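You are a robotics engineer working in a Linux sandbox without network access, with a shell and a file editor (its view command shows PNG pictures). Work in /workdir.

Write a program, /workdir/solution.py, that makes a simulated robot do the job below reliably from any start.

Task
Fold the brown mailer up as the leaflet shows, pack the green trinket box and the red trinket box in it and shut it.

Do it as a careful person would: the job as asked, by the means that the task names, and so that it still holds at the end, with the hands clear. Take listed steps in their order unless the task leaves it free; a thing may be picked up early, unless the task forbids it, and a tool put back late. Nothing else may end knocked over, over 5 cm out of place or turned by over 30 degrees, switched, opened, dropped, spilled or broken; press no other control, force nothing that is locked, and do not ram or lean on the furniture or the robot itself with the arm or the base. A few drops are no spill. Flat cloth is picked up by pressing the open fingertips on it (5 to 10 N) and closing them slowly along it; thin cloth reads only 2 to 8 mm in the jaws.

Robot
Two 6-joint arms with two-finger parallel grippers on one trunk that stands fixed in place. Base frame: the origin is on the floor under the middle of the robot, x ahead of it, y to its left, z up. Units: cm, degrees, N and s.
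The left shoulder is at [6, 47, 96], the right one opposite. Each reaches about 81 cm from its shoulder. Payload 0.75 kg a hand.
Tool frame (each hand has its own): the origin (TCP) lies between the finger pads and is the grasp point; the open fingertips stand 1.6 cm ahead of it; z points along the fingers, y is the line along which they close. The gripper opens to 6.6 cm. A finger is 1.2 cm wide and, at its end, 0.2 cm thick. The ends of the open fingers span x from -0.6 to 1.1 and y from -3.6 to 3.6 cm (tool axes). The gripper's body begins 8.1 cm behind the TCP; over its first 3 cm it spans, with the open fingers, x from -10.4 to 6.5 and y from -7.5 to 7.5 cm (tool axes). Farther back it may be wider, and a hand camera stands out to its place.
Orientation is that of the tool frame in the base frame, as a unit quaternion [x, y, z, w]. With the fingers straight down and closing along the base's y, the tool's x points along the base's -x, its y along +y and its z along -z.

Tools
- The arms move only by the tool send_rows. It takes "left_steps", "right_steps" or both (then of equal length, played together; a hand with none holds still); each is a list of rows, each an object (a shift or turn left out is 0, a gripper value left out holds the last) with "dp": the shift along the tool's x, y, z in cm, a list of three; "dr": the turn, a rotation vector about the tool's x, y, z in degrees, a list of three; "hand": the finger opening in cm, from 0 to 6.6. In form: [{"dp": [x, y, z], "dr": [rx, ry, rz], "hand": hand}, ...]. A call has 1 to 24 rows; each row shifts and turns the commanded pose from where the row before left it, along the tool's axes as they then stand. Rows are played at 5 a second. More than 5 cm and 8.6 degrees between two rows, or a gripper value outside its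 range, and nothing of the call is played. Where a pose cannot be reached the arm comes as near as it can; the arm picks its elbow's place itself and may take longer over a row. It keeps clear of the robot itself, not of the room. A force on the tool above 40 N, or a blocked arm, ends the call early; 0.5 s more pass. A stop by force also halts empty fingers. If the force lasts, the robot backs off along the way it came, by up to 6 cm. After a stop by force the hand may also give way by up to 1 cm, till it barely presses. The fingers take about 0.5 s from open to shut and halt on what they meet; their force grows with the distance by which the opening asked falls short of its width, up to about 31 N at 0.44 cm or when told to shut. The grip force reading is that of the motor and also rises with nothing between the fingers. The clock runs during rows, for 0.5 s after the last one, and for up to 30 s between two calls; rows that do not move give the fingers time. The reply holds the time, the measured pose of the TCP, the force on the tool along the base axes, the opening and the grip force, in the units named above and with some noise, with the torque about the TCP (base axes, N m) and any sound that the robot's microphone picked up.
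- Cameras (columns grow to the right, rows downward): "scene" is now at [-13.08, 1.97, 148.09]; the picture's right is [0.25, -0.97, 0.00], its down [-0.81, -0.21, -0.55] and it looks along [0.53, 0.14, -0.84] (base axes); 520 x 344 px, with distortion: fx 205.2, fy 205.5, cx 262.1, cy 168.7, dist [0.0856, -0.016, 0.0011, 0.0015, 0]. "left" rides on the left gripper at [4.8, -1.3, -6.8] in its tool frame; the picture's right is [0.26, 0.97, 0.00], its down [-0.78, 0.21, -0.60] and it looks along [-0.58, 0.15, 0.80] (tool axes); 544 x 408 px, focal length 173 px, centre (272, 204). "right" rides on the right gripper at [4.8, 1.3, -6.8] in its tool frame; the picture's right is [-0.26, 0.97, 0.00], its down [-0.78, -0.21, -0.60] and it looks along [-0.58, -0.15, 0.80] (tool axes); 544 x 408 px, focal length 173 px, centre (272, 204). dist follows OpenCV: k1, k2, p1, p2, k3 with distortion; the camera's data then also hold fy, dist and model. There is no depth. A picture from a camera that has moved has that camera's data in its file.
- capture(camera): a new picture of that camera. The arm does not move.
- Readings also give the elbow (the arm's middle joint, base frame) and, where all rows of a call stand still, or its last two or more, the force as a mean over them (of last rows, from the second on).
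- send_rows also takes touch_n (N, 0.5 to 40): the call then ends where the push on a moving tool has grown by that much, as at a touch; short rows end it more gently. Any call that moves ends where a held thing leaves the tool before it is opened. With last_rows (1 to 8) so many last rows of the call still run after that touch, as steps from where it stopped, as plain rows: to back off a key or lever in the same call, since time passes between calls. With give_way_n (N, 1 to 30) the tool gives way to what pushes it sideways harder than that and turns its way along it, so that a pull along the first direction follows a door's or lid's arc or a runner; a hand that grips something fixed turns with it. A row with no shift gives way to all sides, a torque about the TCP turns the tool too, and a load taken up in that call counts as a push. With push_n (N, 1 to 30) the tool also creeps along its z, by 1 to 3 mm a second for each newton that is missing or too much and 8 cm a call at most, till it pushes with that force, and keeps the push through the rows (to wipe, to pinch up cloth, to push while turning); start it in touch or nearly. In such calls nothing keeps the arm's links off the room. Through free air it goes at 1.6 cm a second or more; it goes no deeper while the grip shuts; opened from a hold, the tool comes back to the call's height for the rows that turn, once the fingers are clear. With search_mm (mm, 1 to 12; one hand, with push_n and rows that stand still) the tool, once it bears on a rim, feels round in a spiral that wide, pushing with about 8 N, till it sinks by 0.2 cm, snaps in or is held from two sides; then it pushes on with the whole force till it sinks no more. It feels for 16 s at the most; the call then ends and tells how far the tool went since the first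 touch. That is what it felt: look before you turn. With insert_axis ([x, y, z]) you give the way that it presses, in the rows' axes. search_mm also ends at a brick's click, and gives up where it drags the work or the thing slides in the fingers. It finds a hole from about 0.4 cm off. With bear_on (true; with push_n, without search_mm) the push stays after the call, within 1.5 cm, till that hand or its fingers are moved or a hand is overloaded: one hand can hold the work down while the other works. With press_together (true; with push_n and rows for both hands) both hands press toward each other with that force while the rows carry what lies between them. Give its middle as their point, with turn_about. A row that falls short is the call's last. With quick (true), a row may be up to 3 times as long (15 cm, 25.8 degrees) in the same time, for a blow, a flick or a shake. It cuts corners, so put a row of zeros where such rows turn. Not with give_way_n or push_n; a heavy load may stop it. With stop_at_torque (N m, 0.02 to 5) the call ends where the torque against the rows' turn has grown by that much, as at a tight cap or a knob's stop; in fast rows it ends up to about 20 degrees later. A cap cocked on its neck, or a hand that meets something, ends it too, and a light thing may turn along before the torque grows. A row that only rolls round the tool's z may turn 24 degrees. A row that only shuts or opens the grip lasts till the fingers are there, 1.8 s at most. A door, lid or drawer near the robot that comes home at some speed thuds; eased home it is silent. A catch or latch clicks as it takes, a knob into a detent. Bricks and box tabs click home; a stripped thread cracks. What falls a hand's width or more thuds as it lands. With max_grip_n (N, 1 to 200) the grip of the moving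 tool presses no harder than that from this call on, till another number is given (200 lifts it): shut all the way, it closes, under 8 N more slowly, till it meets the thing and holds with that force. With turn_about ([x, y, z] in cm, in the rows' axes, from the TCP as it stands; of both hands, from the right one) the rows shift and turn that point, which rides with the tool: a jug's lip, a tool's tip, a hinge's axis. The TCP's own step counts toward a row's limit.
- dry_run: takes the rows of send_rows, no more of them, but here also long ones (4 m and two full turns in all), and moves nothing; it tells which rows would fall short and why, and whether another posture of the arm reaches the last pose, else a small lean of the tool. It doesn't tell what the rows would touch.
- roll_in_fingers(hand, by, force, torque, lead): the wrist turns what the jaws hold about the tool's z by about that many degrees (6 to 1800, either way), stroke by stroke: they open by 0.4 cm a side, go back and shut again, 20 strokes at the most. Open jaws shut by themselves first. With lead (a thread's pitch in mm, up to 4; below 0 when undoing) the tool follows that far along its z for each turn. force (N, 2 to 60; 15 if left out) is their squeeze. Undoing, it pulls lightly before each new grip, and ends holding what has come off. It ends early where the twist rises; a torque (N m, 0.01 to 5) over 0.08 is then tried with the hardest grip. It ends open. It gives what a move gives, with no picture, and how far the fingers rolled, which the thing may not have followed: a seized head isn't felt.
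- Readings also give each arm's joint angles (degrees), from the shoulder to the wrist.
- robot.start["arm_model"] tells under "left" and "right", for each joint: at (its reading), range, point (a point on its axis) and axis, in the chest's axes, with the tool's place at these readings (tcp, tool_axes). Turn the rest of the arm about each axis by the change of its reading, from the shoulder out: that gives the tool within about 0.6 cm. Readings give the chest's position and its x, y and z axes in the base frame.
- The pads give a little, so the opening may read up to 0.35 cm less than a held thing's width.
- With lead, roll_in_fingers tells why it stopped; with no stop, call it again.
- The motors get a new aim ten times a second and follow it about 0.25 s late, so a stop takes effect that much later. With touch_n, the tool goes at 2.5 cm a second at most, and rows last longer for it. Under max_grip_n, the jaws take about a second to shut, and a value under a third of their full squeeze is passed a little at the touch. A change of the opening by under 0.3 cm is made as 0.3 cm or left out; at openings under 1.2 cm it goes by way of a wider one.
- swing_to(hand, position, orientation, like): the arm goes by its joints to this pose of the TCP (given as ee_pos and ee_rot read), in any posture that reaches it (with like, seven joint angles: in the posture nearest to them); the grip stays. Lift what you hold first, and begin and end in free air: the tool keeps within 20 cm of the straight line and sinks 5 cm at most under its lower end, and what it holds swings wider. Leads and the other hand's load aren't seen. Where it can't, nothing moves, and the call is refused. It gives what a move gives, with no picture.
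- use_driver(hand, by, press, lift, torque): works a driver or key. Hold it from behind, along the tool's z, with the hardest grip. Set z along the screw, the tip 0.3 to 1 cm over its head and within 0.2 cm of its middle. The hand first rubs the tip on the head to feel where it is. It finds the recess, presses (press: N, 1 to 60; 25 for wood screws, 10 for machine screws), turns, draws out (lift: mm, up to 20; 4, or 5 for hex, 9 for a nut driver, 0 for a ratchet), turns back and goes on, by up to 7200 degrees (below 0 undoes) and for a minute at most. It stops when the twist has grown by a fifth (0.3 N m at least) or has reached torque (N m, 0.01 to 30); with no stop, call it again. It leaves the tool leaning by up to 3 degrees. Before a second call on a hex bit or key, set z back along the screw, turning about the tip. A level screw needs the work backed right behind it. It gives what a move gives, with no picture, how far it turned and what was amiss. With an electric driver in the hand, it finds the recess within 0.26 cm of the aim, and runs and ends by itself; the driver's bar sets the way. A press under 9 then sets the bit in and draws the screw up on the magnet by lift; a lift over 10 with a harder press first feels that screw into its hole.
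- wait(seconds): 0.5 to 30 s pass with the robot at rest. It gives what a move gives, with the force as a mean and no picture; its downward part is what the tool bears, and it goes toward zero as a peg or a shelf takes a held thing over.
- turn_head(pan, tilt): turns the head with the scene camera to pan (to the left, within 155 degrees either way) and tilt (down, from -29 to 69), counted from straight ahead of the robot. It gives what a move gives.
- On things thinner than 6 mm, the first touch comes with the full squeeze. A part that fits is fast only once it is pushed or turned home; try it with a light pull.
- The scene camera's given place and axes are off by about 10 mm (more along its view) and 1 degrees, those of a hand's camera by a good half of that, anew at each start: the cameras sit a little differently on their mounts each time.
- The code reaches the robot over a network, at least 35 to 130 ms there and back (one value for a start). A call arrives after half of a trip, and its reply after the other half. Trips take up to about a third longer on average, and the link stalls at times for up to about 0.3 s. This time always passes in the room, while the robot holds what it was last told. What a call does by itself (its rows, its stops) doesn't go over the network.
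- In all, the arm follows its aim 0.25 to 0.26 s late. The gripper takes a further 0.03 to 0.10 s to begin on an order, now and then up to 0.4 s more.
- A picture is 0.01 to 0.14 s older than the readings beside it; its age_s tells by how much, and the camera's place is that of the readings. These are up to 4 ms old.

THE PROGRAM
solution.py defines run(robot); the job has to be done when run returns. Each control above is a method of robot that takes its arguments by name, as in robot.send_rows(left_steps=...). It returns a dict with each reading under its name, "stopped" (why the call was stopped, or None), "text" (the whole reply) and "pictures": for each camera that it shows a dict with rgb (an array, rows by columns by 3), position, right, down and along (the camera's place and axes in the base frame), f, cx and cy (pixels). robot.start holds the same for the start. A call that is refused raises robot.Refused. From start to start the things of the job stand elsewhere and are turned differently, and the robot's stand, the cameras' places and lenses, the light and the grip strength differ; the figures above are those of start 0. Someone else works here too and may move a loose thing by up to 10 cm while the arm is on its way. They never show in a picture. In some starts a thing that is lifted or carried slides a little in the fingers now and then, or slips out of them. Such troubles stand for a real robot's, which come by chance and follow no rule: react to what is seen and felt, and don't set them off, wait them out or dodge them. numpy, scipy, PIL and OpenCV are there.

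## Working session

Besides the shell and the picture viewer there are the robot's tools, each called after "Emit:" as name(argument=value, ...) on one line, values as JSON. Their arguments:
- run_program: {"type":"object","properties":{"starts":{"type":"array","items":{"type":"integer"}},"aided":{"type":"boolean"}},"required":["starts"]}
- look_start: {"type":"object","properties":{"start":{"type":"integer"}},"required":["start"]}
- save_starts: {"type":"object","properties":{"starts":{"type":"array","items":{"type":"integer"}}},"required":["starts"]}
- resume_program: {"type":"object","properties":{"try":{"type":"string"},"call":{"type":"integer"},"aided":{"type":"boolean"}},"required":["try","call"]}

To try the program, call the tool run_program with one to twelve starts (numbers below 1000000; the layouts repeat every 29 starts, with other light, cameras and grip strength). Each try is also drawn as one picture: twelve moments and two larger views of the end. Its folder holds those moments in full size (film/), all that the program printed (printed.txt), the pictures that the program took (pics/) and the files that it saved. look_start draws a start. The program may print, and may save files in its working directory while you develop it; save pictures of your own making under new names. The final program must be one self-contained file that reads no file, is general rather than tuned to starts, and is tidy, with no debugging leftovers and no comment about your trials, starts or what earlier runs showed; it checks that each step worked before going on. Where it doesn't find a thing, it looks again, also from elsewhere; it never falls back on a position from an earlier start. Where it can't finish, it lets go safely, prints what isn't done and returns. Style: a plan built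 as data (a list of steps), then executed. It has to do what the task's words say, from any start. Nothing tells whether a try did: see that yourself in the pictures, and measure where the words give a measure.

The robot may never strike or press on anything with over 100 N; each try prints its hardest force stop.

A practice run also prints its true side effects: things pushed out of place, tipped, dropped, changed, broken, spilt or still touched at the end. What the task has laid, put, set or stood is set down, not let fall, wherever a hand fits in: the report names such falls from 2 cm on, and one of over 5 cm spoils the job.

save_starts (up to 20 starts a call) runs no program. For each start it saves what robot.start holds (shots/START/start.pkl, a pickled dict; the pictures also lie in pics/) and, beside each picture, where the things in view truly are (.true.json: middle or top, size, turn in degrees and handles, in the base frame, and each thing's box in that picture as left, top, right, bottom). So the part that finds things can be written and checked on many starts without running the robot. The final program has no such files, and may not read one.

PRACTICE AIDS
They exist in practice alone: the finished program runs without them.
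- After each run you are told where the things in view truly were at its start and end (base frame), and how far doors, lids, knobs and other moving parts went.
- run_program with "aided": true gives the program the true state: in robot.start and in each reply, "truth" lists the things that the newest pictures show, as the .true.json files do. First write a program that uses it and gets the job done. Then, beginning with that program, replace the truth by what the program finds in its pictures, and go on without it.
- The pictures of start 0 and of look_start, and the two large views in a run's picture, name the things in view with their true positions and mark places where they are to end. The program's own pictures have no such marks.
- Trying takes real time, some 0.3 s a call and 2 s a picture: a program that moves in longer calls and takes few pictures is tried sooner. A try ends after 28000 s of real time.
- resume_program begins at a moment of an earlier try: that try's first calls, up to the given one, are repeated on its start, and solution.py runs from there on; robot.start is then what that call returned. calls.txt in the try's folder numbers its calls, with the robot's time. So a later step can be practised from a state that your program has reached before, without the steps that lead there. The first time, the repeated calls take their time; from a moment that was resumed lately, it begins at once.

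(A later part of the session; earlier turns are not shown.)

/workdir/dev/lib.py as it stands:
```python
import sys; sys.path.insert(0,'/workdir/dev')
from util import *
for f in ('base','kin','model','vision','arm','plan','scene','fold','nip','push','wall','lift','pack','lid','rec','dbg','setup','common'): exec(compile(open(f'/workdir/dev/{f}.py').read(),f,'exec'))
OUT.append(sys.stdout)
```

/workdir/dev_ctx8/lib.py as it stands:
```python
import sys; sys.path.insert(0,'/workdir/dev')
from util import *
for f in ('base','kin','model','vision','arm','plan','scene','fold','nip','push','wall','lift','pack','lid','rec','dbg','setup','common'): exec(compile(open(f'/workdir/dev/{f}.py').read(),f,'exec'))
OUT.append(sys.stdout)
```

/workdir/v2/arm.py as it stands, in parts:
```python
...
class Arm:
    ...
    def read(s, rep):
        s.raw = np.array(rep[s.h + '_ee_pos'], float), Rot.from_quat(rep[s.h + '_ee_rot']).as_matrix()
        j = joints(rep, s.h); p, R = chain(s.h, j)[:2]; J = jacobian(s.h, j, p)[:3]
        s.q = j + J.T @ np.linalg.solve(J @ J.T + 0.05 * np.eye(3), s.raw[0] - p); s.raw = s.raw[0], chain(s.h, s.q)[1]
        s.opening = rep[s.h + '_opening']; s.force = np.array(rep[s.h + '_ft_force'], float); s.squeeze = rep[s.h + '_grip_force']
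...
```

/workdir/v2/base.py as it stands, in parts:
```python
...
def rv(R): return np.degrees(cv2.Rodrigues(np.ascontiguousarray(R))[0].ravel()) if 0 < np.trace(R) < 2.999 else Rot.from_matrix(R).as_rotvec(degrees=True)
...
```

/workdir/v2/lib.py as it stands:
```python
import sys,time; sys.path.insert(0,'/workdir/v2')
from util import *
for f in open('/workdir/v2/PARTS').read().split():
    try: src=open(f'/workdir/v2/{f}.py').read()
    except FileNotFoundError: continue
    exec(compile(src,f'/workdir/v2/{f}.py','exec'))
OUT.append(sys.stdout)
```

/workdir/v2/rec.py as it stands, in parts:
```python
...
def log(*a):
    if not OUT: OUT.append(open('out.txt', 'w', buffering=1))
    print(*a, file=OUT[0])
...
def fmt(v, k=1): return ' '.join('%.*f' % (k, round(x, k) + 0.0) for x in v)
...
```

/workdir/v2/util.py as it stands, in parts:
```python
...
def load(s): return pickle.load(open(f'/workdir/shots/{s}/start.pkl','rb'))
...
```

```bash
cd /workdir && cat runs/049_start9/out.txt | cut -c1-170
```

```text
blank 1.36 36.0 7.5 74.1 -44.0
red 1.62 62.1 -2.7 76.9 88
green 1.38 61.7 -9.9 76.9 88
board 1.11 61.9 -6.3 74.6 88
mount left -0.39 0.01 0.21 -0.19 0.12 0.02 0.09
mount right 0.36 0.48 0.22 -0.07 -0.31 -0.05 0.09
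cal 0.8 0.8 0.9 0.5 1.3 1.0 2.2 0.8 1.1 0.9 0.8 0.7 [118, 145, 161, 122, 101, 109, 182, 135, 161, 154, 161, 177]
cal -2.7 -1.0 0.5 | 0.6 0.2 0.0 -1.9 0.7 -4.9 | -0.3 -0.1 0.4 0.3 0.8 3.4
good [np.int64(6), np.int64(6)]
head -1.9 0.6 1.5 181
red 1.62 60.1 -3.4 76.9 88
green 1.38 60.0 -10.8 76.9 90
board 1.10 60.0 -7.1 74.6 88
  =>  |33.7 6.5 -43 | fit 0.0 0.0 -0.1 [210, 195, 118]
## lift the front wall off the table 48
  here 22.8
  place 39.0 9.5 -74.0 3.4
  plan right cost 0.0 gap 1.00 z[0.0 0.0 -1.0] x[-0.7 -0.7 0.0] hold [6.9 24.2 0.2] z[0.0 0.0 -1.0]
    drag l62 [-2.6 19.3 0.3] e[0 -4 0] F[-10 -3 11] o0.0 g26 
    drag r63 [10.2 -8.2 0.3] e[2 -2 0] F[4 -2 8] o0.0 g26  |34.6 6.8 -48
    drag l64 [-0.2 20.8 0.3] e[1 -3 0] F[-9 -3 9] o0.0 g26 
    drag r65 [9.5 -7.9 0.3] e[1 -1 0] F[3 -2 8] o0.0 g25  |35.7 7.4 -54
    drag l66 [2.2 22.1 0.3] e[1 -2 0] F[-7 -3 5] o0.0 g26 
    drag r67 [8.9 -7.6 0.3] e[2 -1 0] F[4 -4 9] o0.0 g26  |36.6 8.0 -59
    drag l68 [4.6 23.1 0.3] e[1 -2 0] F[-9 -3 6] o0.0 g26 
    drag r69 [7.8 -7.1 0.3] e[0 -2 0] F[3 -4 6] o0.0 g26  |37.5 8.7 -64
    drag l70 [6.8 23.9 0.3] e[0 -3 0] F[-9 -4 7] o0.0 g26 
    drag r71 [7.1 -6.5 0.3] e[1 -2 0] F[4 -4 6] o0.0 g25  |38.6 9.2 -70
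  =>  |38.6 9.2 -70 | fit 0.1 0.0 0.1 [208, 224, 212]
## lift the front wall off the table 79
  here 2.9
  plan right cost 2.0 gap 0.45 z[0.0 0.2 -1.0] x[-1.0 0.0 0.0] hold [-4.0 -1.0 0.4] z[0.1 -0.2 -1.0]
    hold l87 [-4.2 -1.0 0.4] e[0 0 0] F[2 0 19] o0.0 g22 
    glance  | fit 0.0 0.0 -0.1 [72, 195, 193]
  plan right cost 1.5 gap 0.44 z[0.0 0.2 -1.0] x[-1.0 0.0 0.0] 
    land r102 [2.4 -8.5 0.6] e[-2 0 4] F[3 -3 4] o6.0 g0 
    squeeze r105 [2.2 -9.2 0.5] e[1 -1 0] F[2 -10 -2] o3.2 g5 
    pry r107 [5.0 -6.0 1.6] e[24 32 7] F[-2 3 -2] o2.2 g0  |38.8 9.4 -68
    pry r109 [4.5 -6.5 2.2] e[19 26 8] F[-1 1 -2] o0.0 g15 
  =>  |38.8 9.4 -68 | fit 0.0 0.1 0.6 [217, 235, 217]
## lift the front wall off the table 118
  plan right cost 2.0 gap 0.45 z[0.0 0.2 -1.0] x[-1.0 0.0 0.0] hold [-4.0 -1.0 0.4] z[0.1 -0.2 -1.0]
    hold l124 [-4.0 -0.9 0.4] e[0 0 0] F[-2 -3 19] o0.0 g25 
    glance  | fit 0.0 0.0 -0.1 [67, 200, 199]
  plan right cost 1.5 gap 0.45 z[0.0 0.2 -1.0] x[-1.0 0.0 0.0] 
    land r138 [2.5 -8.4 0.6] e[-1 1 3] F[4 -5 6] o6.0 g0 
    squeeze r141 [2.9 -8.5 0.5] e[4 2 0] F[1 -10 -1] o4.0 g4 
    pry r143 [3.1 -8.4 0.7] e[5 1 -2] F[-3 -5 -4] o4.0 g4 F=4 |39.2 9.5 -65
    pry r145 [3.1 -8.3 1.1] e[5 1 -4] F[0 -6 -6] o4.0 g4 F=8
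    pry r147 [3.2 -8.2 1.7] e[6 1 -4] F[0 -7 -7] o4.0 g4 F=14 |39.3 9.6 -64
    pry r149 [3.4 -7.8 2.4] e[8 2 -5] F[-1 -6 -4] o4.0 g4 F=22 |39.4 9.6 -63
    pry r151 [4.5 -5.4 4.5] e[19 21 7] F[0 0 -1] o2.4 g0 F=5
  => F=5 |39.4 9.7 -63 | fit 0.1 0.2 1.9 [228, 237, 206]
## lift the front wall off the table 161
  plan right cost 2.0 gap 0.45 z[0.0 0.2 -1.0] x[-1.0 0.0 0.0] hold [-4.0 -1.0 0.4] z[0.1 -0.2 -1.0]
    hold l169 [-4.0 -1.2 0.4] e[0 0 0] F[-1 0 21] o0.0 g23 
    glance  | fit 0.0 -0.1 -0.6 [66, 202, 194]
  plan right cost 1.8 gap 0.35 z[0.0 0.2 -1.0] x[1.0 0.0 0.0] 
    land r183 [2.4 -8.6 0.6] e[-2 -1 3] F[3 -3 7] o6.0 g0 
    squeeze r186 [2.4 -9.2 0.7] e[1 -2 1] F[0 -10 1] o3.2 g6 
    pry r188 [2.6 -9.0 1.2] e[0 1 -3] F[-7 -2 -3] o3.2 g4 F=11 |39.5 9.7 -62
    pry r190 [2.8 -8.9 1.8] e[2 1 -2] F[-3 -6 -4] o2.9 g4 F=19 |39.6 9.8 -61
    pry r192 [2.8 -8.7 2.3] e[2 -1 -5] F[-3 -6 -6] o2.6 g3 F=25
    pry r194 [2.8 -8.3 3.4] e[2 -2 -3] F[0 -9 -2] o2.1 g3 F=40
  => F=16 |39.7 9.9 -60 | fit 0.1 0.0 0.5 [221, 237, 227]
## raise the front wall 202
  plan right cost 1.5 gap 0.73 z[-0.2 0.2 -1.0] x[-1.0 0.0 0.2] hold [-6.5 1.5 0.3] z[0.0 -0.2 -1.0]
    hold l212 [-6.5 1.6 0.4] e[0 0 0] F[2 0 23] o0.0 g25 
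    glance  | fit 0.0 -0.1 -0.2 [39, 209, 194]
  plan right cost 1.1 gap 0.73 z[-0.2 0.2 -1.0] x[-1.0 0.0 0.2] 
    follow x[0 0 0] r225 [5.1 -8.4 1.0] e[3 2 2] F[1 -10 2] o3.6 g2 F=20 |39.8 9.9 -59
    follow x[-1 0 -1] r227 [5.3 -8.3 1.0] e[4 3 -1] F[2 -6 1] o3.6 g1 
    follow x[-1 0 -1] r229 [5.3 -8.1 1.5] e[5 1 -5] F[0 -4 -4] o3.6 g1 F=25
    follow x[-1 -1 1] r231 [5.2 -7.6 2.5] e[3 -1 -4] F[-1 -1 -5] o3.6 g2 F=37
    follow x[-2 0 2] r233 [5.1 -6.7 3.8] e[2 0 1] F[3 -7 -2] o3.6 g2 F=52 lo=2 |39.9 9.9 -59 t1
    follow x[-2 0 1] r235 [5.0 -5.5 4.5] e[0 0 3] F[4 -8 -2] o3.6 g1 F=68
    follow x[-3 1 0] r237 [5.1 -4.4 4.6] e[0 0 2] F[3 -11 1] o3.6 g2 F=80 |40.0 9.9 -59
    follow x[-3 1 -1] r239 [4.9 -3.3 4.5] e[-1 1 3] F[4 -10 4] o3.6 g1 F=95
    follow x[-3 1 -1] r241 [4.8 -2.6 3.9] e[-2 0 1] F[4 -9 5] o3.6 g1 F=108
    follow x[-2 1 -1] r243 [4.7 -1.9 3.4] e[-3 -1 -1] F[2 -7 6] o3.6 g1 F=124
    follow x[-2 0 -1] r245 [4.7 -1.3 2.9] e[-4 -2 0] F[3 -9 10] o3.6 g1 F=136 lfe=-2
    follow x[-1 0 -1] r247 [4.7 -1.1 2.7] e[-4 -3 4] F[6 -15 16] o3.7 g4 F=142 lfe=-14 rfe=-14 |40.0 9.9 -58
    follow x[-2 2 -2] r249 [4.7 -0.9 2.5] e[-4 -3 4] F[6 -16 18] o3.7 g4 F=147 lfe=-26 rfe=-26
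  => F=79 lfe=-11 rfe=-11 |39.9 10.0 -58 | fit -0.1 -0.1 0.3 [214, 234, 205]
## lift a back ear as a handle 259
  plan left cost 3.9 gap 0.03 z[0.1 0.0 -1.0] x[0.0 1.0 0.0] hold [6.5 4.0 0.5] z[-0.2 0.4 -0.9]
    hold r266 [6.5 3.8 0.5] e[0 0 0] F[2 -3 22] o0.0 g24 
    glance  | fit -0.1 -0.2 -1.4 [186, 77, 183]
  plan left cost 2.4 gap 0.02 z[0.1 0.0 -1.0] x[0.0 1.0 0.0] 
    land l273 [-10.6 8.0 0.3] e[2 1 3] F[-4 0 6] o6.0 g0 
    squeeze l276 [-10.9 8.1 0.4] e[0 0 1] F[-8 -1 0] o4.6 g3 
    pry l278 [-10.8 8.0 0.6] e[0 2 0] F[-2 5 -3] o4.7 g4 lbe=5 |40.0 10.0 -59
    pry l280 [-10.8 8.1 1.2] e[0 2 0] F[-5 2 -4] o4.6 g2 lbe=12
    pry l282 [-10.8 8.1 1.9] e[-1 2 0] F[-6 0 -1] o4.3 g3 lbe=19
    pry l284 [-10.4 8.1 2.7] e[-1 2 1] F[-6 1 -1] o4.3 g2 lbe=29
    pry l286 [-9.4 7.9 3.9] e[4 0 4] F[0 0 -1] o2.8 g1 lbe=59
  => F=79 lbe=30 lfe=-11 rfe=-11 |39.9 10.0 -59 | fit -0.1 -0.1 -1.6 [218, 235, 191]
## crease that ear 294
  plan left cost 3.2 gap 0.25 z[0.2 -0.2 -1.0] x[0.0 1.0 -0.2] hold [6.5 4.0 0.5] z[-0.2 0.4 -0.9]
    hold r299 [6.4 4.0 0.5] e[0 0 0] F[1 -1 20] o0.0 g23 
    glance lo=0 | fit 0.0 0.0 0.2 [168, 81, 177]
  plan left cost 1.6 gap 0.25 z[0.2 -0.2 -1.0] x[0.0 1.0 -0.2] 
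    follow x[0 0 0] l307 [-10.3 7.7 2.1] e[1 -1 1] F[-5 -2 1] o3.6 g0 lbe=34
    follow x[0 0 -1] l309 [-9.9 7.6 2.8] e[0 -1 -1] F[-1 1 -3] o3.6 g0 lbe=43
    follow x[0 0 0] l311 [-9.0 7.7 3.5] e[0 0 -1] F[-1 0 -3] o3.6 g0 lbe=56
    follow x[-1 0 1] l313 [-7.9 7.9 4.2] e[-1 -1 0] F[-4 -2 1] o3.6 g0 lbe=70
    follow x[0 1 0] l315 [-6.8 8.0 4.5] e[0 0 1] F[-4 -3 1] o3.6 g1 lbe=85
    follow x[0 1 0] l317 [-5.7 8.0 4.3] e[0 1 0] F[-6 -2 1] o3.6 g0 lbe=100
    follow x[0 0 0] l319 [-5.0 8.0 3.8] e[0 0 0] F[-5 -2 2] o3.6 g0 lbe=114
    follow x[0 0 0] l321 [-4.3 8.0 3.4] e[-1 0 -1] F[-5 -1 1] o3.6 g0 lbe=128
    follow x[0 0 0] l323 [-3.6 8.0 2.8] e[-1 0 -1] F[-5 -1 2] o3.6 g0 lbe=142
    follow x[1 0 0] l325 [-3.3 8.0 2.2] e[-2 0 -1] F[-6 -1 2] o3.6 g0 lbe=155
    follow x[1 1 0] l327 [-2.8 8.0 1.2] e[-1 0 -1] F[-7 -2 3] o3.6 g1 lbe=172
  => F=79 lbe=90 lfe=-11 rfe=-11 |39.9 10.0 -59 | fit 0.0 0.0 0.1 [233, 243, 211]
## raise the back wall 335
  plan left cost 0.2 gap 1.00 z[0.0 -0.5 -0.9] x[0.0 0.9 -0.5] 
    grip l345 [-8.0 7.6 3.4] e[-1 1 0] F[1 1 0] o0.2 g33 
    follow x[0 0 0] l347 [-8.3 6.9 3.4] e[1 -6 1] F[3 6 10] o0.2 g33  |39.0 9.9 -59
    follow x[0 1 -1] l349 [-8.5 5.9 3.6] e[0 -9 0] F[4 6 11] o0.2 g33 B=7 |38.4 9.7 -59
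    follow x[1 3 -1] l351 [-8.5 5.5 3.8] e[0 -6 0] F[4 5 10] o0.2 g33 B=14
    follow x[2 4 -2] l353 [-8.5 5.0 3.9] e[0 -4 1] F[4 2 11] o0.2 g33 B=21
    follow x[3 5 -2] l355 [-8.5 4.9 3.9] e[-1 2 2] F[3 0 12] o0.2 g33 B=23
    follow x[3 4 -3] l357 [-8.5 4.6 3.9] e[0 7 5] F[2 -1 14] o0.2 g33 B=27
    follow x[3 3 -4] l359 [-8.4 4.3 3.9] e[0 9 9] F[-1 -1 26] o0.2 g33 B=33
    follow x[3 1 -5] l361 [-8.3 3.8 3.8] e[1 10 13] F[-2 1 29] o0.2 g33 B=40 lbe=92
STOP stopped in row 4 (left hand): the force on the tool passed its limit at 40 N (the readings are from after the stop); the commanded pose is now the measured one []
  TROUBLE stopped in row 4 (left hand): the force on the tool passed its limit at 40 N (the readings are from after the stop); the commanded pose is now the measured one
  => B=22 F=79 lbe=70 lfe=-7 rfe=-9 |47.7 15.8 18 | fit -0.7 0.7 1.3 [9, 22, 9]
## raise the back wall 369
  plan left cost 0.6 gap 0.52 z[0.0 -0.3 -1.0] x[0.0 1.0 -0.3] 
    grip l380 [-9.1 6.4 3.6] e[-1 1 0] F[3 1 -2] o0.0 g25 
  TROUBLE the jaws missed the ear
  => B=22 F=79 lbe=70 lfe=-7 rfe=-9 |47.6 15.8 18 | fit 0.2 -0.3 0.5 [6, 11, 22]
## raise the back wall 390
  plan left cost 0.6 gap 0.51 z[0.0 -0.3 -1.0] x[0.0 1.0 -0.3] 
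    grip l401 [-8.8 6.2 4.0] e[3 0 4] F[-2 1 4] o0.2 g33 B=30 lbe=88 |42.6 10.2 -22
    follow x[0 0 0] l403 [-8.6 6.2 4.0] e[-2 0 2] F[-5 3 23] o0.2 g33 lbe=91 |42.4 10.1 -24
    follow x[1 0 -2] l405 [-8.6 5.7 4.0] e[-1 3 2] F[-8 5 25] o0.2 g33 B=38
    follow x[2 -1 -3] l407 [-8.5 5.2 3.9] e[0 5 3] F[-9 5 25] o0.2 g34 B=45 lbe=93 |42.3 10.0 -25
    follow x[3 -2 -4] l409 [-8.5 4.3 3.6] e[-1 3 2] F[-8 4 21] o0.2 g33 B=59
    follow x[3 -2 -4] l411 [-8.5 3.4 3.1] e[-1 0 1] F[-7 4 17] o0.2 g33 B=72
    follow x[3 -2 -4] l413 [-8.5 2.9 2.6] e[-1 0 1] F[-8 3 16] o0.2 g33 B=83
    follow x[3 -2 -4] l415 [-8.6 2.4 1.9] e[-2 0 0] F[-6 5 26] o0.2 g32 B=92
  => B=44 F=78 lbe=89 lfe=-8 rfe=-10 |43.3 10.7 -24 | fit 2.0 0.8 6.7 [204, 179, 194]
END calls 428 real 626 s cpu 42 s
```

```bash
cd /workdir && cat runs/049_start0/out.txt | cut -c1-170 | head -90
```

```text
blank 1.57 33.0 15.5 74.1 -68.0
red 1.61 67.3 -11.9 76.9 25
green 1.41 60.8 -15.2 76.9 25
board 0.89 64.0 -13.6 74.6 24
mount left 0.78 -0.27 -0.14 -0.06 -0.36 0.20 0.14
mount right 0.81 -0.01 -0.22 -0.24 0.52 0.04 0.13
cal 1.1 1.3 1.5 0.9 3.4 1.0 1.1 1.3 1.9 1.3 1.4 1.9 [194, 156, 189, 156, 156, 136, 195, 163, 229, 161, 152, 202]
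cal -0.7 -0.4 0.3 | 2.3 0.0 -0.2 -2.9 -2.7 2.0 | -1.9 -0.7 0.1 4.2 2.0 1.3
good [np.int64(6), np.int64(6)]
head 0.1 0.3 -0.4 142
red 1.61 65.6 -12.3 76.9 24
green 1.39 59.0 -15.5 76.9 23
board 0.92 62.3 -13.9 74.6 24
  =>  |32.0 15.4 -67 | fit 0.1 0.0 0.0 [236, 231, 111]
## lift the front wall off the table 52
  here 99.5
  place 40.5 9.5 -74.0 3.7
  plan right cost 0.1 gap 1.00 z[0.0 0.0 -1.0] x[-0.4 -0.9 0.0] hold [-2.7 6.6 0.2] z[0.0 0.0 -1.0]
  TROUBLE a pose is out of reach
  =>  |32.1 15.5 -67 | fit 0.0 0.0 0.0 [222, 245, 112]
## lift the front wall off the table 77
  here 99.5
  place 40.5 9.5 -74.0 3.7
  plan right cost 0.1 gap 1.00 z[0.0 0.0 -1.0] x[-0.4 -0.9 0.0] hold [-2.6 6.5 0.2] z[0.0 0.0 -1.0]
  TROUBLE a pose is out of reach
  =>  |32.1 15.4 -67 | fit 0.0 0.0 0.0 [231, 235, 107]
## lift the front wall off the table 99
  here 99.5
  place 40.5 9.5 -74.0 3.7
  plan right cost 0.1 gap 1.00 z[0.0 0.0 -1.0] x[-0.4 -0.9 0.0] hold [-2.7 6.5 0.2] z[0.0 0.0 -1.0]
  TROUBLE a pose is out of reach
  =>  |32.0 15.3 -67 | fit -0.1 0.0 0.0 [241, 232, 112]
## lift the front wall off the table 122
  here 99.5
  place 40.5 9.5 -74.0 3.7
  plan right cost 0.1 gap 1.00 z[0.0 0.0 -1.0] x[-0.4 -0.9 0.0] hold [-2.7 6.7 0.2] z[0.0 0.0 -1.0]
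  TROUBLE a pose is out of reach
  =>  |31.9 15.3 -67 | fit 0.0 0.0 0.0 [232, 243, 111]
## lift the front wall off the table 143
  here 99.5
  place 40.5 9.5 -74.0 3.7
  plan right cost 0.1 gap 1.00 z[0.0 0.0 -1.0] x[-0.4 -0.9 0.0] hold [-2.7 6.8 0.2] z[0.0 0.0 -1.0]
  TROUBLE a pose is out of reach
  =>  |31.7 15.3 -67 | fit 0.0 0.0 0.2 [225, 230, 111]
## lift the front wall off the table 170
  here 99.5
  place 40.5 9.5 -74.0 3.7
  plan right cost 0.1 gap 1.00 z[0.0 0.0 -1.0] x[-0.4 -0.9 0.0] hold [-2.6 6.9 0.2] z[0.0 0.0 -1.0]
  TROUBLE a pose is out of reach
  =>  |31.6 15.2 -67 | fit 0.0 0.0 -0.2 [222, 241, 112]
## lift the front wall off the table 198
  here 99.5
  place 40.5 9.5 -74.0 3.7
  plan right cost 0.1 gap 1.00 z[0.0 0.0 -1.0] x[-0.4 -0.9 0.0] hold [-2.6 7.1 0.2] z[0.0 0.0 -1.0]
  TROUBLE a pose is out of reach
  =>  |31.5 15.0 -66 | fit 0.0 0.0 0.1 [237, 237, 105]
## lift the front wall off the table 221
  here 99.5
  place 40.5 9.5 -74.0 3.7
  plan right cost 0.1 gap 1.00 z[0.0 0.0 -1.0] x[-0.4 -0.9 0.0] hold [-2.8 7.3 0.2] z[0.0 0.0 -1.0]
  TROUBLE a pose is out of reach
  =>  |31.5 14.9 -66 | fit 0.0 0.0 -0.1 [232, 223, 103]
## lift the front wall off the table 244
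  here 99.5
  place 40.5 9.5 -74.0 3.8
  plan right cost 0.1 gap 1.00 z[0.0 0.0 -1.0] x[-0.4 -0.9 0.0] hold [-2.8 7.3 0.2] z[0.0 0.0 -1.0]
    drag l258 [-9.6 1.1 0.3] e[-2 -4 0] F[-9 -7 21] o0.0 g23 
    drag r259 [12.2 -7.1 0.4] e[3 1 0] F[-3 0 3] o0.0 g24  |33.0 14.1 -66
    drag l260 [-7.9 2.8 0.3] e[-1 -2 0] F[-8 -5 11] o0.0 g24 
    drag r261 [13.5 -6.4 0.4] e[2 -1 0] F[-4 1 9] o0.0 g24  |34.7 13.1 -69
    drag l262 [-6.0 4.3 0.3] e[1 -1 0] F[-5 -4 6] o0.0 g23 
    drag r263 [15.0 -5.2 0.5] e[2 1 0] F[-2 -2 4] o0.0 g24  |36.5 12.2 -70
    drag l264 [-4.5 5.7 0.3] e[-1 -1 0] F[-6 -5 10] o0.0 g23 
    drag r265 [16.1 -4.5 0.5] e[0 -1 0] F[-2 -3 8] o0.0 g24  |38.0 11.4 -71
    drag l266 [-2.9 7.4 0.3] e[-1 0 0] F[-7 -5 8] o0.0 g24 
    drag r267 [17.2 -3.6 0.5] e[-3 -3 0] F[-4 -4 11] o0.0 g24  |39.5 10.6 -73
  =>  |39.6 10.6 -73 | fit 1.3 -0.6 -6.6 [226, 267, 141]
## lift the front wall off the table 274
  here 3.2
  plan right cost 2.0 gap 0.43 z[0.0 0.2 -1.0] x[-1.0 0.0 0.0] hold [-4.0 -1.0 0.4] z[0.1 -0.2 -1.0]
    hold l283 [-4.3 -1.1 0.4] e[0 0 0] F[3 0 22] o0.0 g24 
    glance  | fit -0.4 0.3 2.1 [133, 224, 124]
  plan right cost 2.0 gap 0.28 z[0.0 0.2 -1.0] x[-1.0 0.0 0.0] 
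    land r296 [2.7 -8.5 0.6] e[1 1 4] F[4 -3 7] o6.0 g0 
    squeeze r299 [2.4 -9.3 0.4] e[0 -2 -1] F[-1 -8 -1] o2.9 g5 
    pry r301 [2.5 -9.2 0.8] e[-1 0 -1] F[-9 -2 -4] o2.9 g4 F=4 |39.7 10.7 -72
    pry r303 [5.1 -5.8 2.2] e[25 34 7] F[-2 1 -3] o1.7 g0 F=0 |39.8 10.8 -71
    pry r305 [4.6 -6.1 2.8] e[20 30 6] F[-3 2 -2] o0.0 g6 
  =>  |39.7 10.8 -71 | fit -0.5 0.3 2.8 [236, 247, 132]
## lift the front wall off the table 314
```

```bash
cd /workdir && sed -n 50,80p runs/049_start0/calls.txt | cut -c1-220; grep -n "STOP" runs/049_start0/out.txt | head -3; grep -n "def take_back" -A22 dev/fold.py | head -60; ls dev
```

```text
50 96.4 s capture
51 96.6 s capture
52 96.8 s capture
53 106.2 s send_rows
54 107.1 s send_rows
55 108.0 s send_rows
56 108.8 s send_rows
57 109.7 s send_rows
58 109.8 s capture
59 111.1 s send_rows
60 112.2 s send_rows
61 113.1 s send_rows
62 117.6 s send_rows
63 120.5 s send_rows
64 120.7 s capture
65 122.0 s send_rows
66 123.0 s send_rows
67 124.0 s send_rows
68 124.8 s send_rows
69 125.7 s send_rows
70 127.2 s send_rows
71 128.2 s send_rows
72 129.9 s send_rows
73 132.8 s send_rows
74 136.7 s send_rows
75 136.9 s capture
76 137.1 s capture
77 137.3 s capture
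78 146.3 s send_rows
79 146.5 s capture
80 147.8 s send_rows
arm.py
base.py
cal.pkl
common.py
dbg.py
e1.py
e10.py
e11.py
e12.py
e13.py
e14.py
e15.py
e16.py
e2.py
e3.py
e4.py
e5.py
e6.py
e7.py
e8.py
e9.py
fitfinger.py
fold.py
grid0.pkl
grid1.pkl
kin.py
lay.pkl
lib.py
lid.py
lift.py
model.py
mont.py
mounts.pkl
nip.py
outline.py
pack.py
plan.py
push.py
rec.py
scene.py
setup.py
t1.py
t2.py
t3.py
t4.py
t5.py
t6.py
t7.py
t8.py
t9.py
util.py
vision.py
wall.py
```

View /workdir/runs/049_start9/film.png

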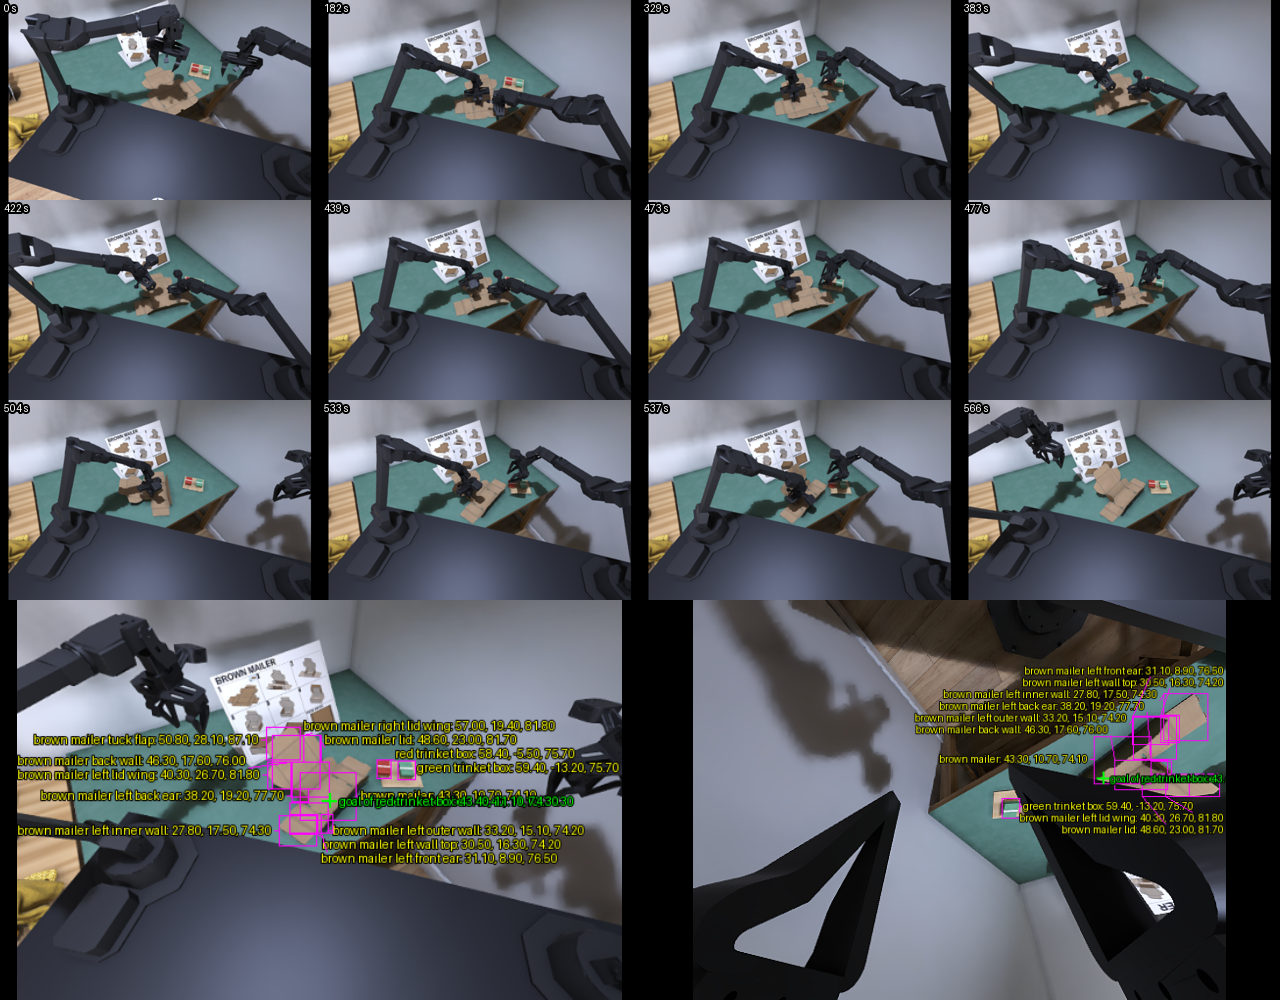

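```bash
cd /workdir && cat > /tmp/a.py <<'E'
exec(open('/workdir/v2/lib.py').read())
L=pickle.load(open('runs/049_start9/log.pkl','rb'))
for i in range(359,369):
    r=L[i][0]
    if 'left_ee_pos' in r: print(i,r['clock'],r['left_ee_pos'],fmt(rv(Rot.from_quat(r['left_ee_rot']).as_matrix()@np.diag([-1,1,-1.])),0),r['left_opening'],r['left_ft_force'],r['stopped'])
L=pickle.load(open('runs/049_start0/log.pkl','rb'))
for i in range(58,74):
    r=L[i][0]
    if 'left_ee_pos' in r: print(i,r['clock'],r['left_ee_pos'],r['left_ft_force'],r['right_ee_pos'],r['right_ft_force'],r['left_joint angles'])
E
python3 /tmp/a.py; grep -n "def raise_back\|def take_back\|def back_" -A16 dev/wall.py | head -70
```

```text
360 478.6 [37.73, 18.62, 79.03] 26 4 -139 0.19 [-0.3, 2.7, 29.0] None
362 480.2 [36.82, 18.44, 78.15] 32 6 -138 0.19 [0.5, 0.0, -1.6] stopped in row 4 (left hand): the force on the tool passed its limit at 40 N (the readings are from after the stop); the commanded pose is now the measured one
363 485.1 [35.83, 18.36, 95.06] -14 -28 -31 6.6 [2.9, -2.1, -0.7] None
364 485.9 [35.59, 18.33, 93.85] -12 -27 -31 6.6 [1.0, 0.5, 2.2] None
365 487.0 [35.62, 18.33, 93.78] -12 -27 -31 6.6 [0.3, -0.1, 3.1] None
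366 487.8 [35.61, 18.33, 93.76] -12 -27 -31 6.6 [1.3, -0.3, 2.2] None
59 111.1 [29.98, 24.2, 92.76] [0.3, -0.3, 1.3] [28.92, 3.22, 76.24] [1.3, 0.8, 1.2] [41.2, -13.1, 0.0, 134.8, 7.1, 33.1, -9.4]
60 112.2 [29.96, 24.2, 92.76] [-1.0, -0.2, 0.0] [28.81, 3.17, 75.41] [-0.9, -0.2, 7.8] [41.2, -13.1, 0.0, 134.8, 7.2, 33.1, -9.4]
61 113.1 [29.95, 24.2, 92.75] [-0.9, 0.2, -0.3] [28.81, 3.17, 75.41] [1.0, 1.5, 7.1] [41.2, -13.0, 0.0, 134.8, 7.2, 33.1, -9.4]
62 117.6 [29.93, 24.22, 92.72] [-0.8, -0.1, 1.1] [31.39, -36.39, 107.08] [3.7, 1.9, 0.7] [41.2, -13.0, 0.0, 134.9, 7.2, 33.1, -9.4]
63 120.5 [28.26, 26.4, 78.9] [-2.6, 2.4, 1.6] [31.36, -36.41, 107.05] [3.1, 1.9, 2.5] [41.6, 15.8, 0.0, 128.7, 2.7, 38.5, 42.4]
65 122.0 [28.28, 26.34, 76.5] [-0.6, 1.5, 0.8] [31.35, -36.41, 107.04] [2.2, 1.1, 1.4] [41.7, 20.1, 0.0, 128.8, 3.2, 34.0, 41.7]
66 123.0 [28.39, 26.37, 75.91] [-0.4, 0.5, 10.7] [31.34, -36.42, 107.04] [2.1, 2.5, 1.1] [41.7, 21.1, 0.0, 128.9, 2.8, 32.7, 42.2]
67 124.0 [28.38, 26.35, 75.91] [-1.5, 0.5, 3.5] [31.33, -36.46, 107.03] [2.4, 0.5, 0.4] [41.7, 21.1, 0.0, 128.8, 2.8, 32.8, 42.5]
68 124.8 [28.38, 26.35, 75.91] [-2.9, 1.8, 3.9] [31.33, -36.46, 107.03] [1.8, 1.4, 0.2] [41.7, 21.1, 0.0, 128.8, 2.7, 32.8, 42.6]
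69 125.7 [28.4, 26.35, 75.91] [-0.3, 0.8, 7.8] [31.32, -36.46, 107.02] [1.4, 1.6, 1.1] [41.7, 21.1, 0.0, 128.8, 2.7, 32.7, 42.6]
70 127.2 [28.44, 26.27, 75.91] [0.1, -1.2, -1.0] [31.31, -36.47, 107.02] [1.8, 1.4, 0.8] [41.7, 21.2, 0.0, 128.8, 3.0, 32.6, 42.4]
71 128.2 [28.44, 26.27, 75.95] [1.3, -2.3, -3.5] [31.31, -36.48, 107.02] [1.0, 1.3, 0.3] [41.7, 21.1, 0.0, 128.8, 3.0, 32.7, 42.4]
72 129.9 [28.45, 26.09, 82.13] [-0.4, 0.7, -2.6] [31.3, -36.48, 107.01] [1.5, 0.8, 0.3] [41.8, 10.6, 0.0, 127.5, 2.7, 44.1, 43.0]
73 132.8 [30.39, 24.11, 93.23] [1.6, -2.3, 0.5] [31.29, -36.49, 107.01] [1.1, 1.4, 0.2] [40.8, -13.2, 0.0, 134.2, 7.3, 33.2, -9.6]
9:def back_options(a, m, ear):
10-    """The jaws take a back ear as a handle, swing the back wall up by it and press the ear down on the floor."""
11-    sx = -1 if ear[0] == 'l' else 1; rest = m['B']; angles = np.linspace(rest, 92, math.ceil((92 - rest) / 13) + 1); touch = (ear, 'floor', ear[0] + 'o', 'table')
12-    def make(first, last, flip):
13-        marks = []
14-        for t in angles:
15-            s = m.copy(B=t, **{ear: 82}); p = s.at(ear, sx * 11.2, 7.5); _, y, z = (p - s.at('B', 0, 5.65)) @ m.R; need = moment('B', t, rest)
16-            lean = last + (first - last) * (92 - t) / 92; R = m.R @ rot([lean, 0, 0]) @ frame(-UP, y=[flip, 0, 0])
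17-            push = np.clip((need + 18 * y) / z, 0, 8); down = 18 if push else 24 if t > 91 else need / -y
18-            marks.append(Mark(p, R, 0.3, s, touch, m.R @ [0, -push, -down], t < 91))
19-        k = marks[0]; at = m.at(ear, sx * 11.2, 7.5)
20-        return [Mark(at - 3.5 * k.R[:, 2], k.R, 3.5, m, alone=True), Mark(at, k.R, 3.5, m, touch, alone=True)] + marks
21-    for first in (-30, -15):
22-        for last in (5, 12, 20, 28, 35):
23-            for flip in (1, -1): yield ((last - 20) / 30) ** 2 + 0.01 * (first + 30), a, lambda x=(first, last, flip): make(*x)
24:def take_back(rig, w, a, marks):
25-    go_to(rig, w, a, marks[0]); rig.move(a, [marks[1]], speed=1.2); rig.settle(a); rig.grip(a, 0, max_grip_n=200); trace(rig, a, 'grip', True)
26-    for k in marks[2:]: k.opening = None
27-    follow(rig, a, marks[2:], most=6); bear_down(rig, a, 24)
28-def leave_back(rig, w, a, marks):
29-    back = [k for k in marks[2:] if k.m['B'] > 42][::-1]; rig.move(a, [(k.p, k.R, None, k.load * ramp(k.m['B'], 45, 100)) for k in back[1:]], speed=1.2)
30-    withdraw(rig, a, opening=3.0); rig.grip(a, 3.0); withdraw(rig, a, -4 * a.pose()[1][:, 2])
31:def raise_back(rig, w):
32-    a, marks = choose(w, [o for a in rig.arms for ear in ('lbe', 'rbe') for o in back_options(a, w.m, ear)], 'raise B'); make_room(rig, w, a, marks)
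33-    take_back(rig, w, a, marks); leave_back(rig, w, a, marks); look(rig, w, a)
34-
35-def roll_options(rig, m, side):
36-    """One fingertip rolls the inner wall over the ears while the other finger backs the outer wall."""
37-    sx = -1 if side == 'l' else 1; d = -sx * m.R[:, 0]; inner = side + 'i'; touch = (side + 'o', side + 't', inner, side + 'fe', side + 'be'); o0, u0 = m[side + 'o'], m[side + 't'] + m[inner]
38-    def make(out, forward, y, flip):
39-        marks = []
40-        for outer, rolled, lean in ((o0, u0, out), (0.6 * o0 + 28, 0.6 * u0 + 22, out), (72, 55, out), (84, 68, out), (92, 80, out), (92, 90, out), (92, 102, out), (92, 116, 0.75 * out), (91, 134, 9), (90, 150, 5), (90, 180, 4)):
41-            s = curled(m, side, outer, max(rolled, u0)); R = m.R @ rot([0, sx * lean, 0]) @ rot([forward, 0, 0]) @ frame(-UP, y=[flip, 0, 0]); finger = np.sign(R[:, 1] @ d)
42-            p = bearing(s, inner, sx * 17.9, y, R, 0.0, finger)[0]; back = s.at(side + 'o', sx * 12.5, 0, -THICK / 2)
43-            o = min(6.5, (p - back) @ d / cosd(lean)); o = o if rolled > 75 and p[2] - o * sind(lean) < TABLE_Z + 4.95 else 5.5; off = R[:, 1] * finger * o / 2
44-            marks.append(Mark(p - off, R, max(o, 1.2), s, touch, wrench(side_force(m, s, side, p) * ramp(rolled, 180, 135) + 3 * d * (o != 5.5) * ramp(rolled, 180, 135), off)))
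45-        k = marks[0]; away = m.frames()[0][IDX[inner]][:, 2] * [1, 1, 0] + 0.3 * d
46-        return [Mark(k.p - away - 3.5 * k.R[:, 2], k.R, k.opening, m), Mark(k.p - away, k.R, k.opening, m)] + marks
47-    for a in rig.arms:
```

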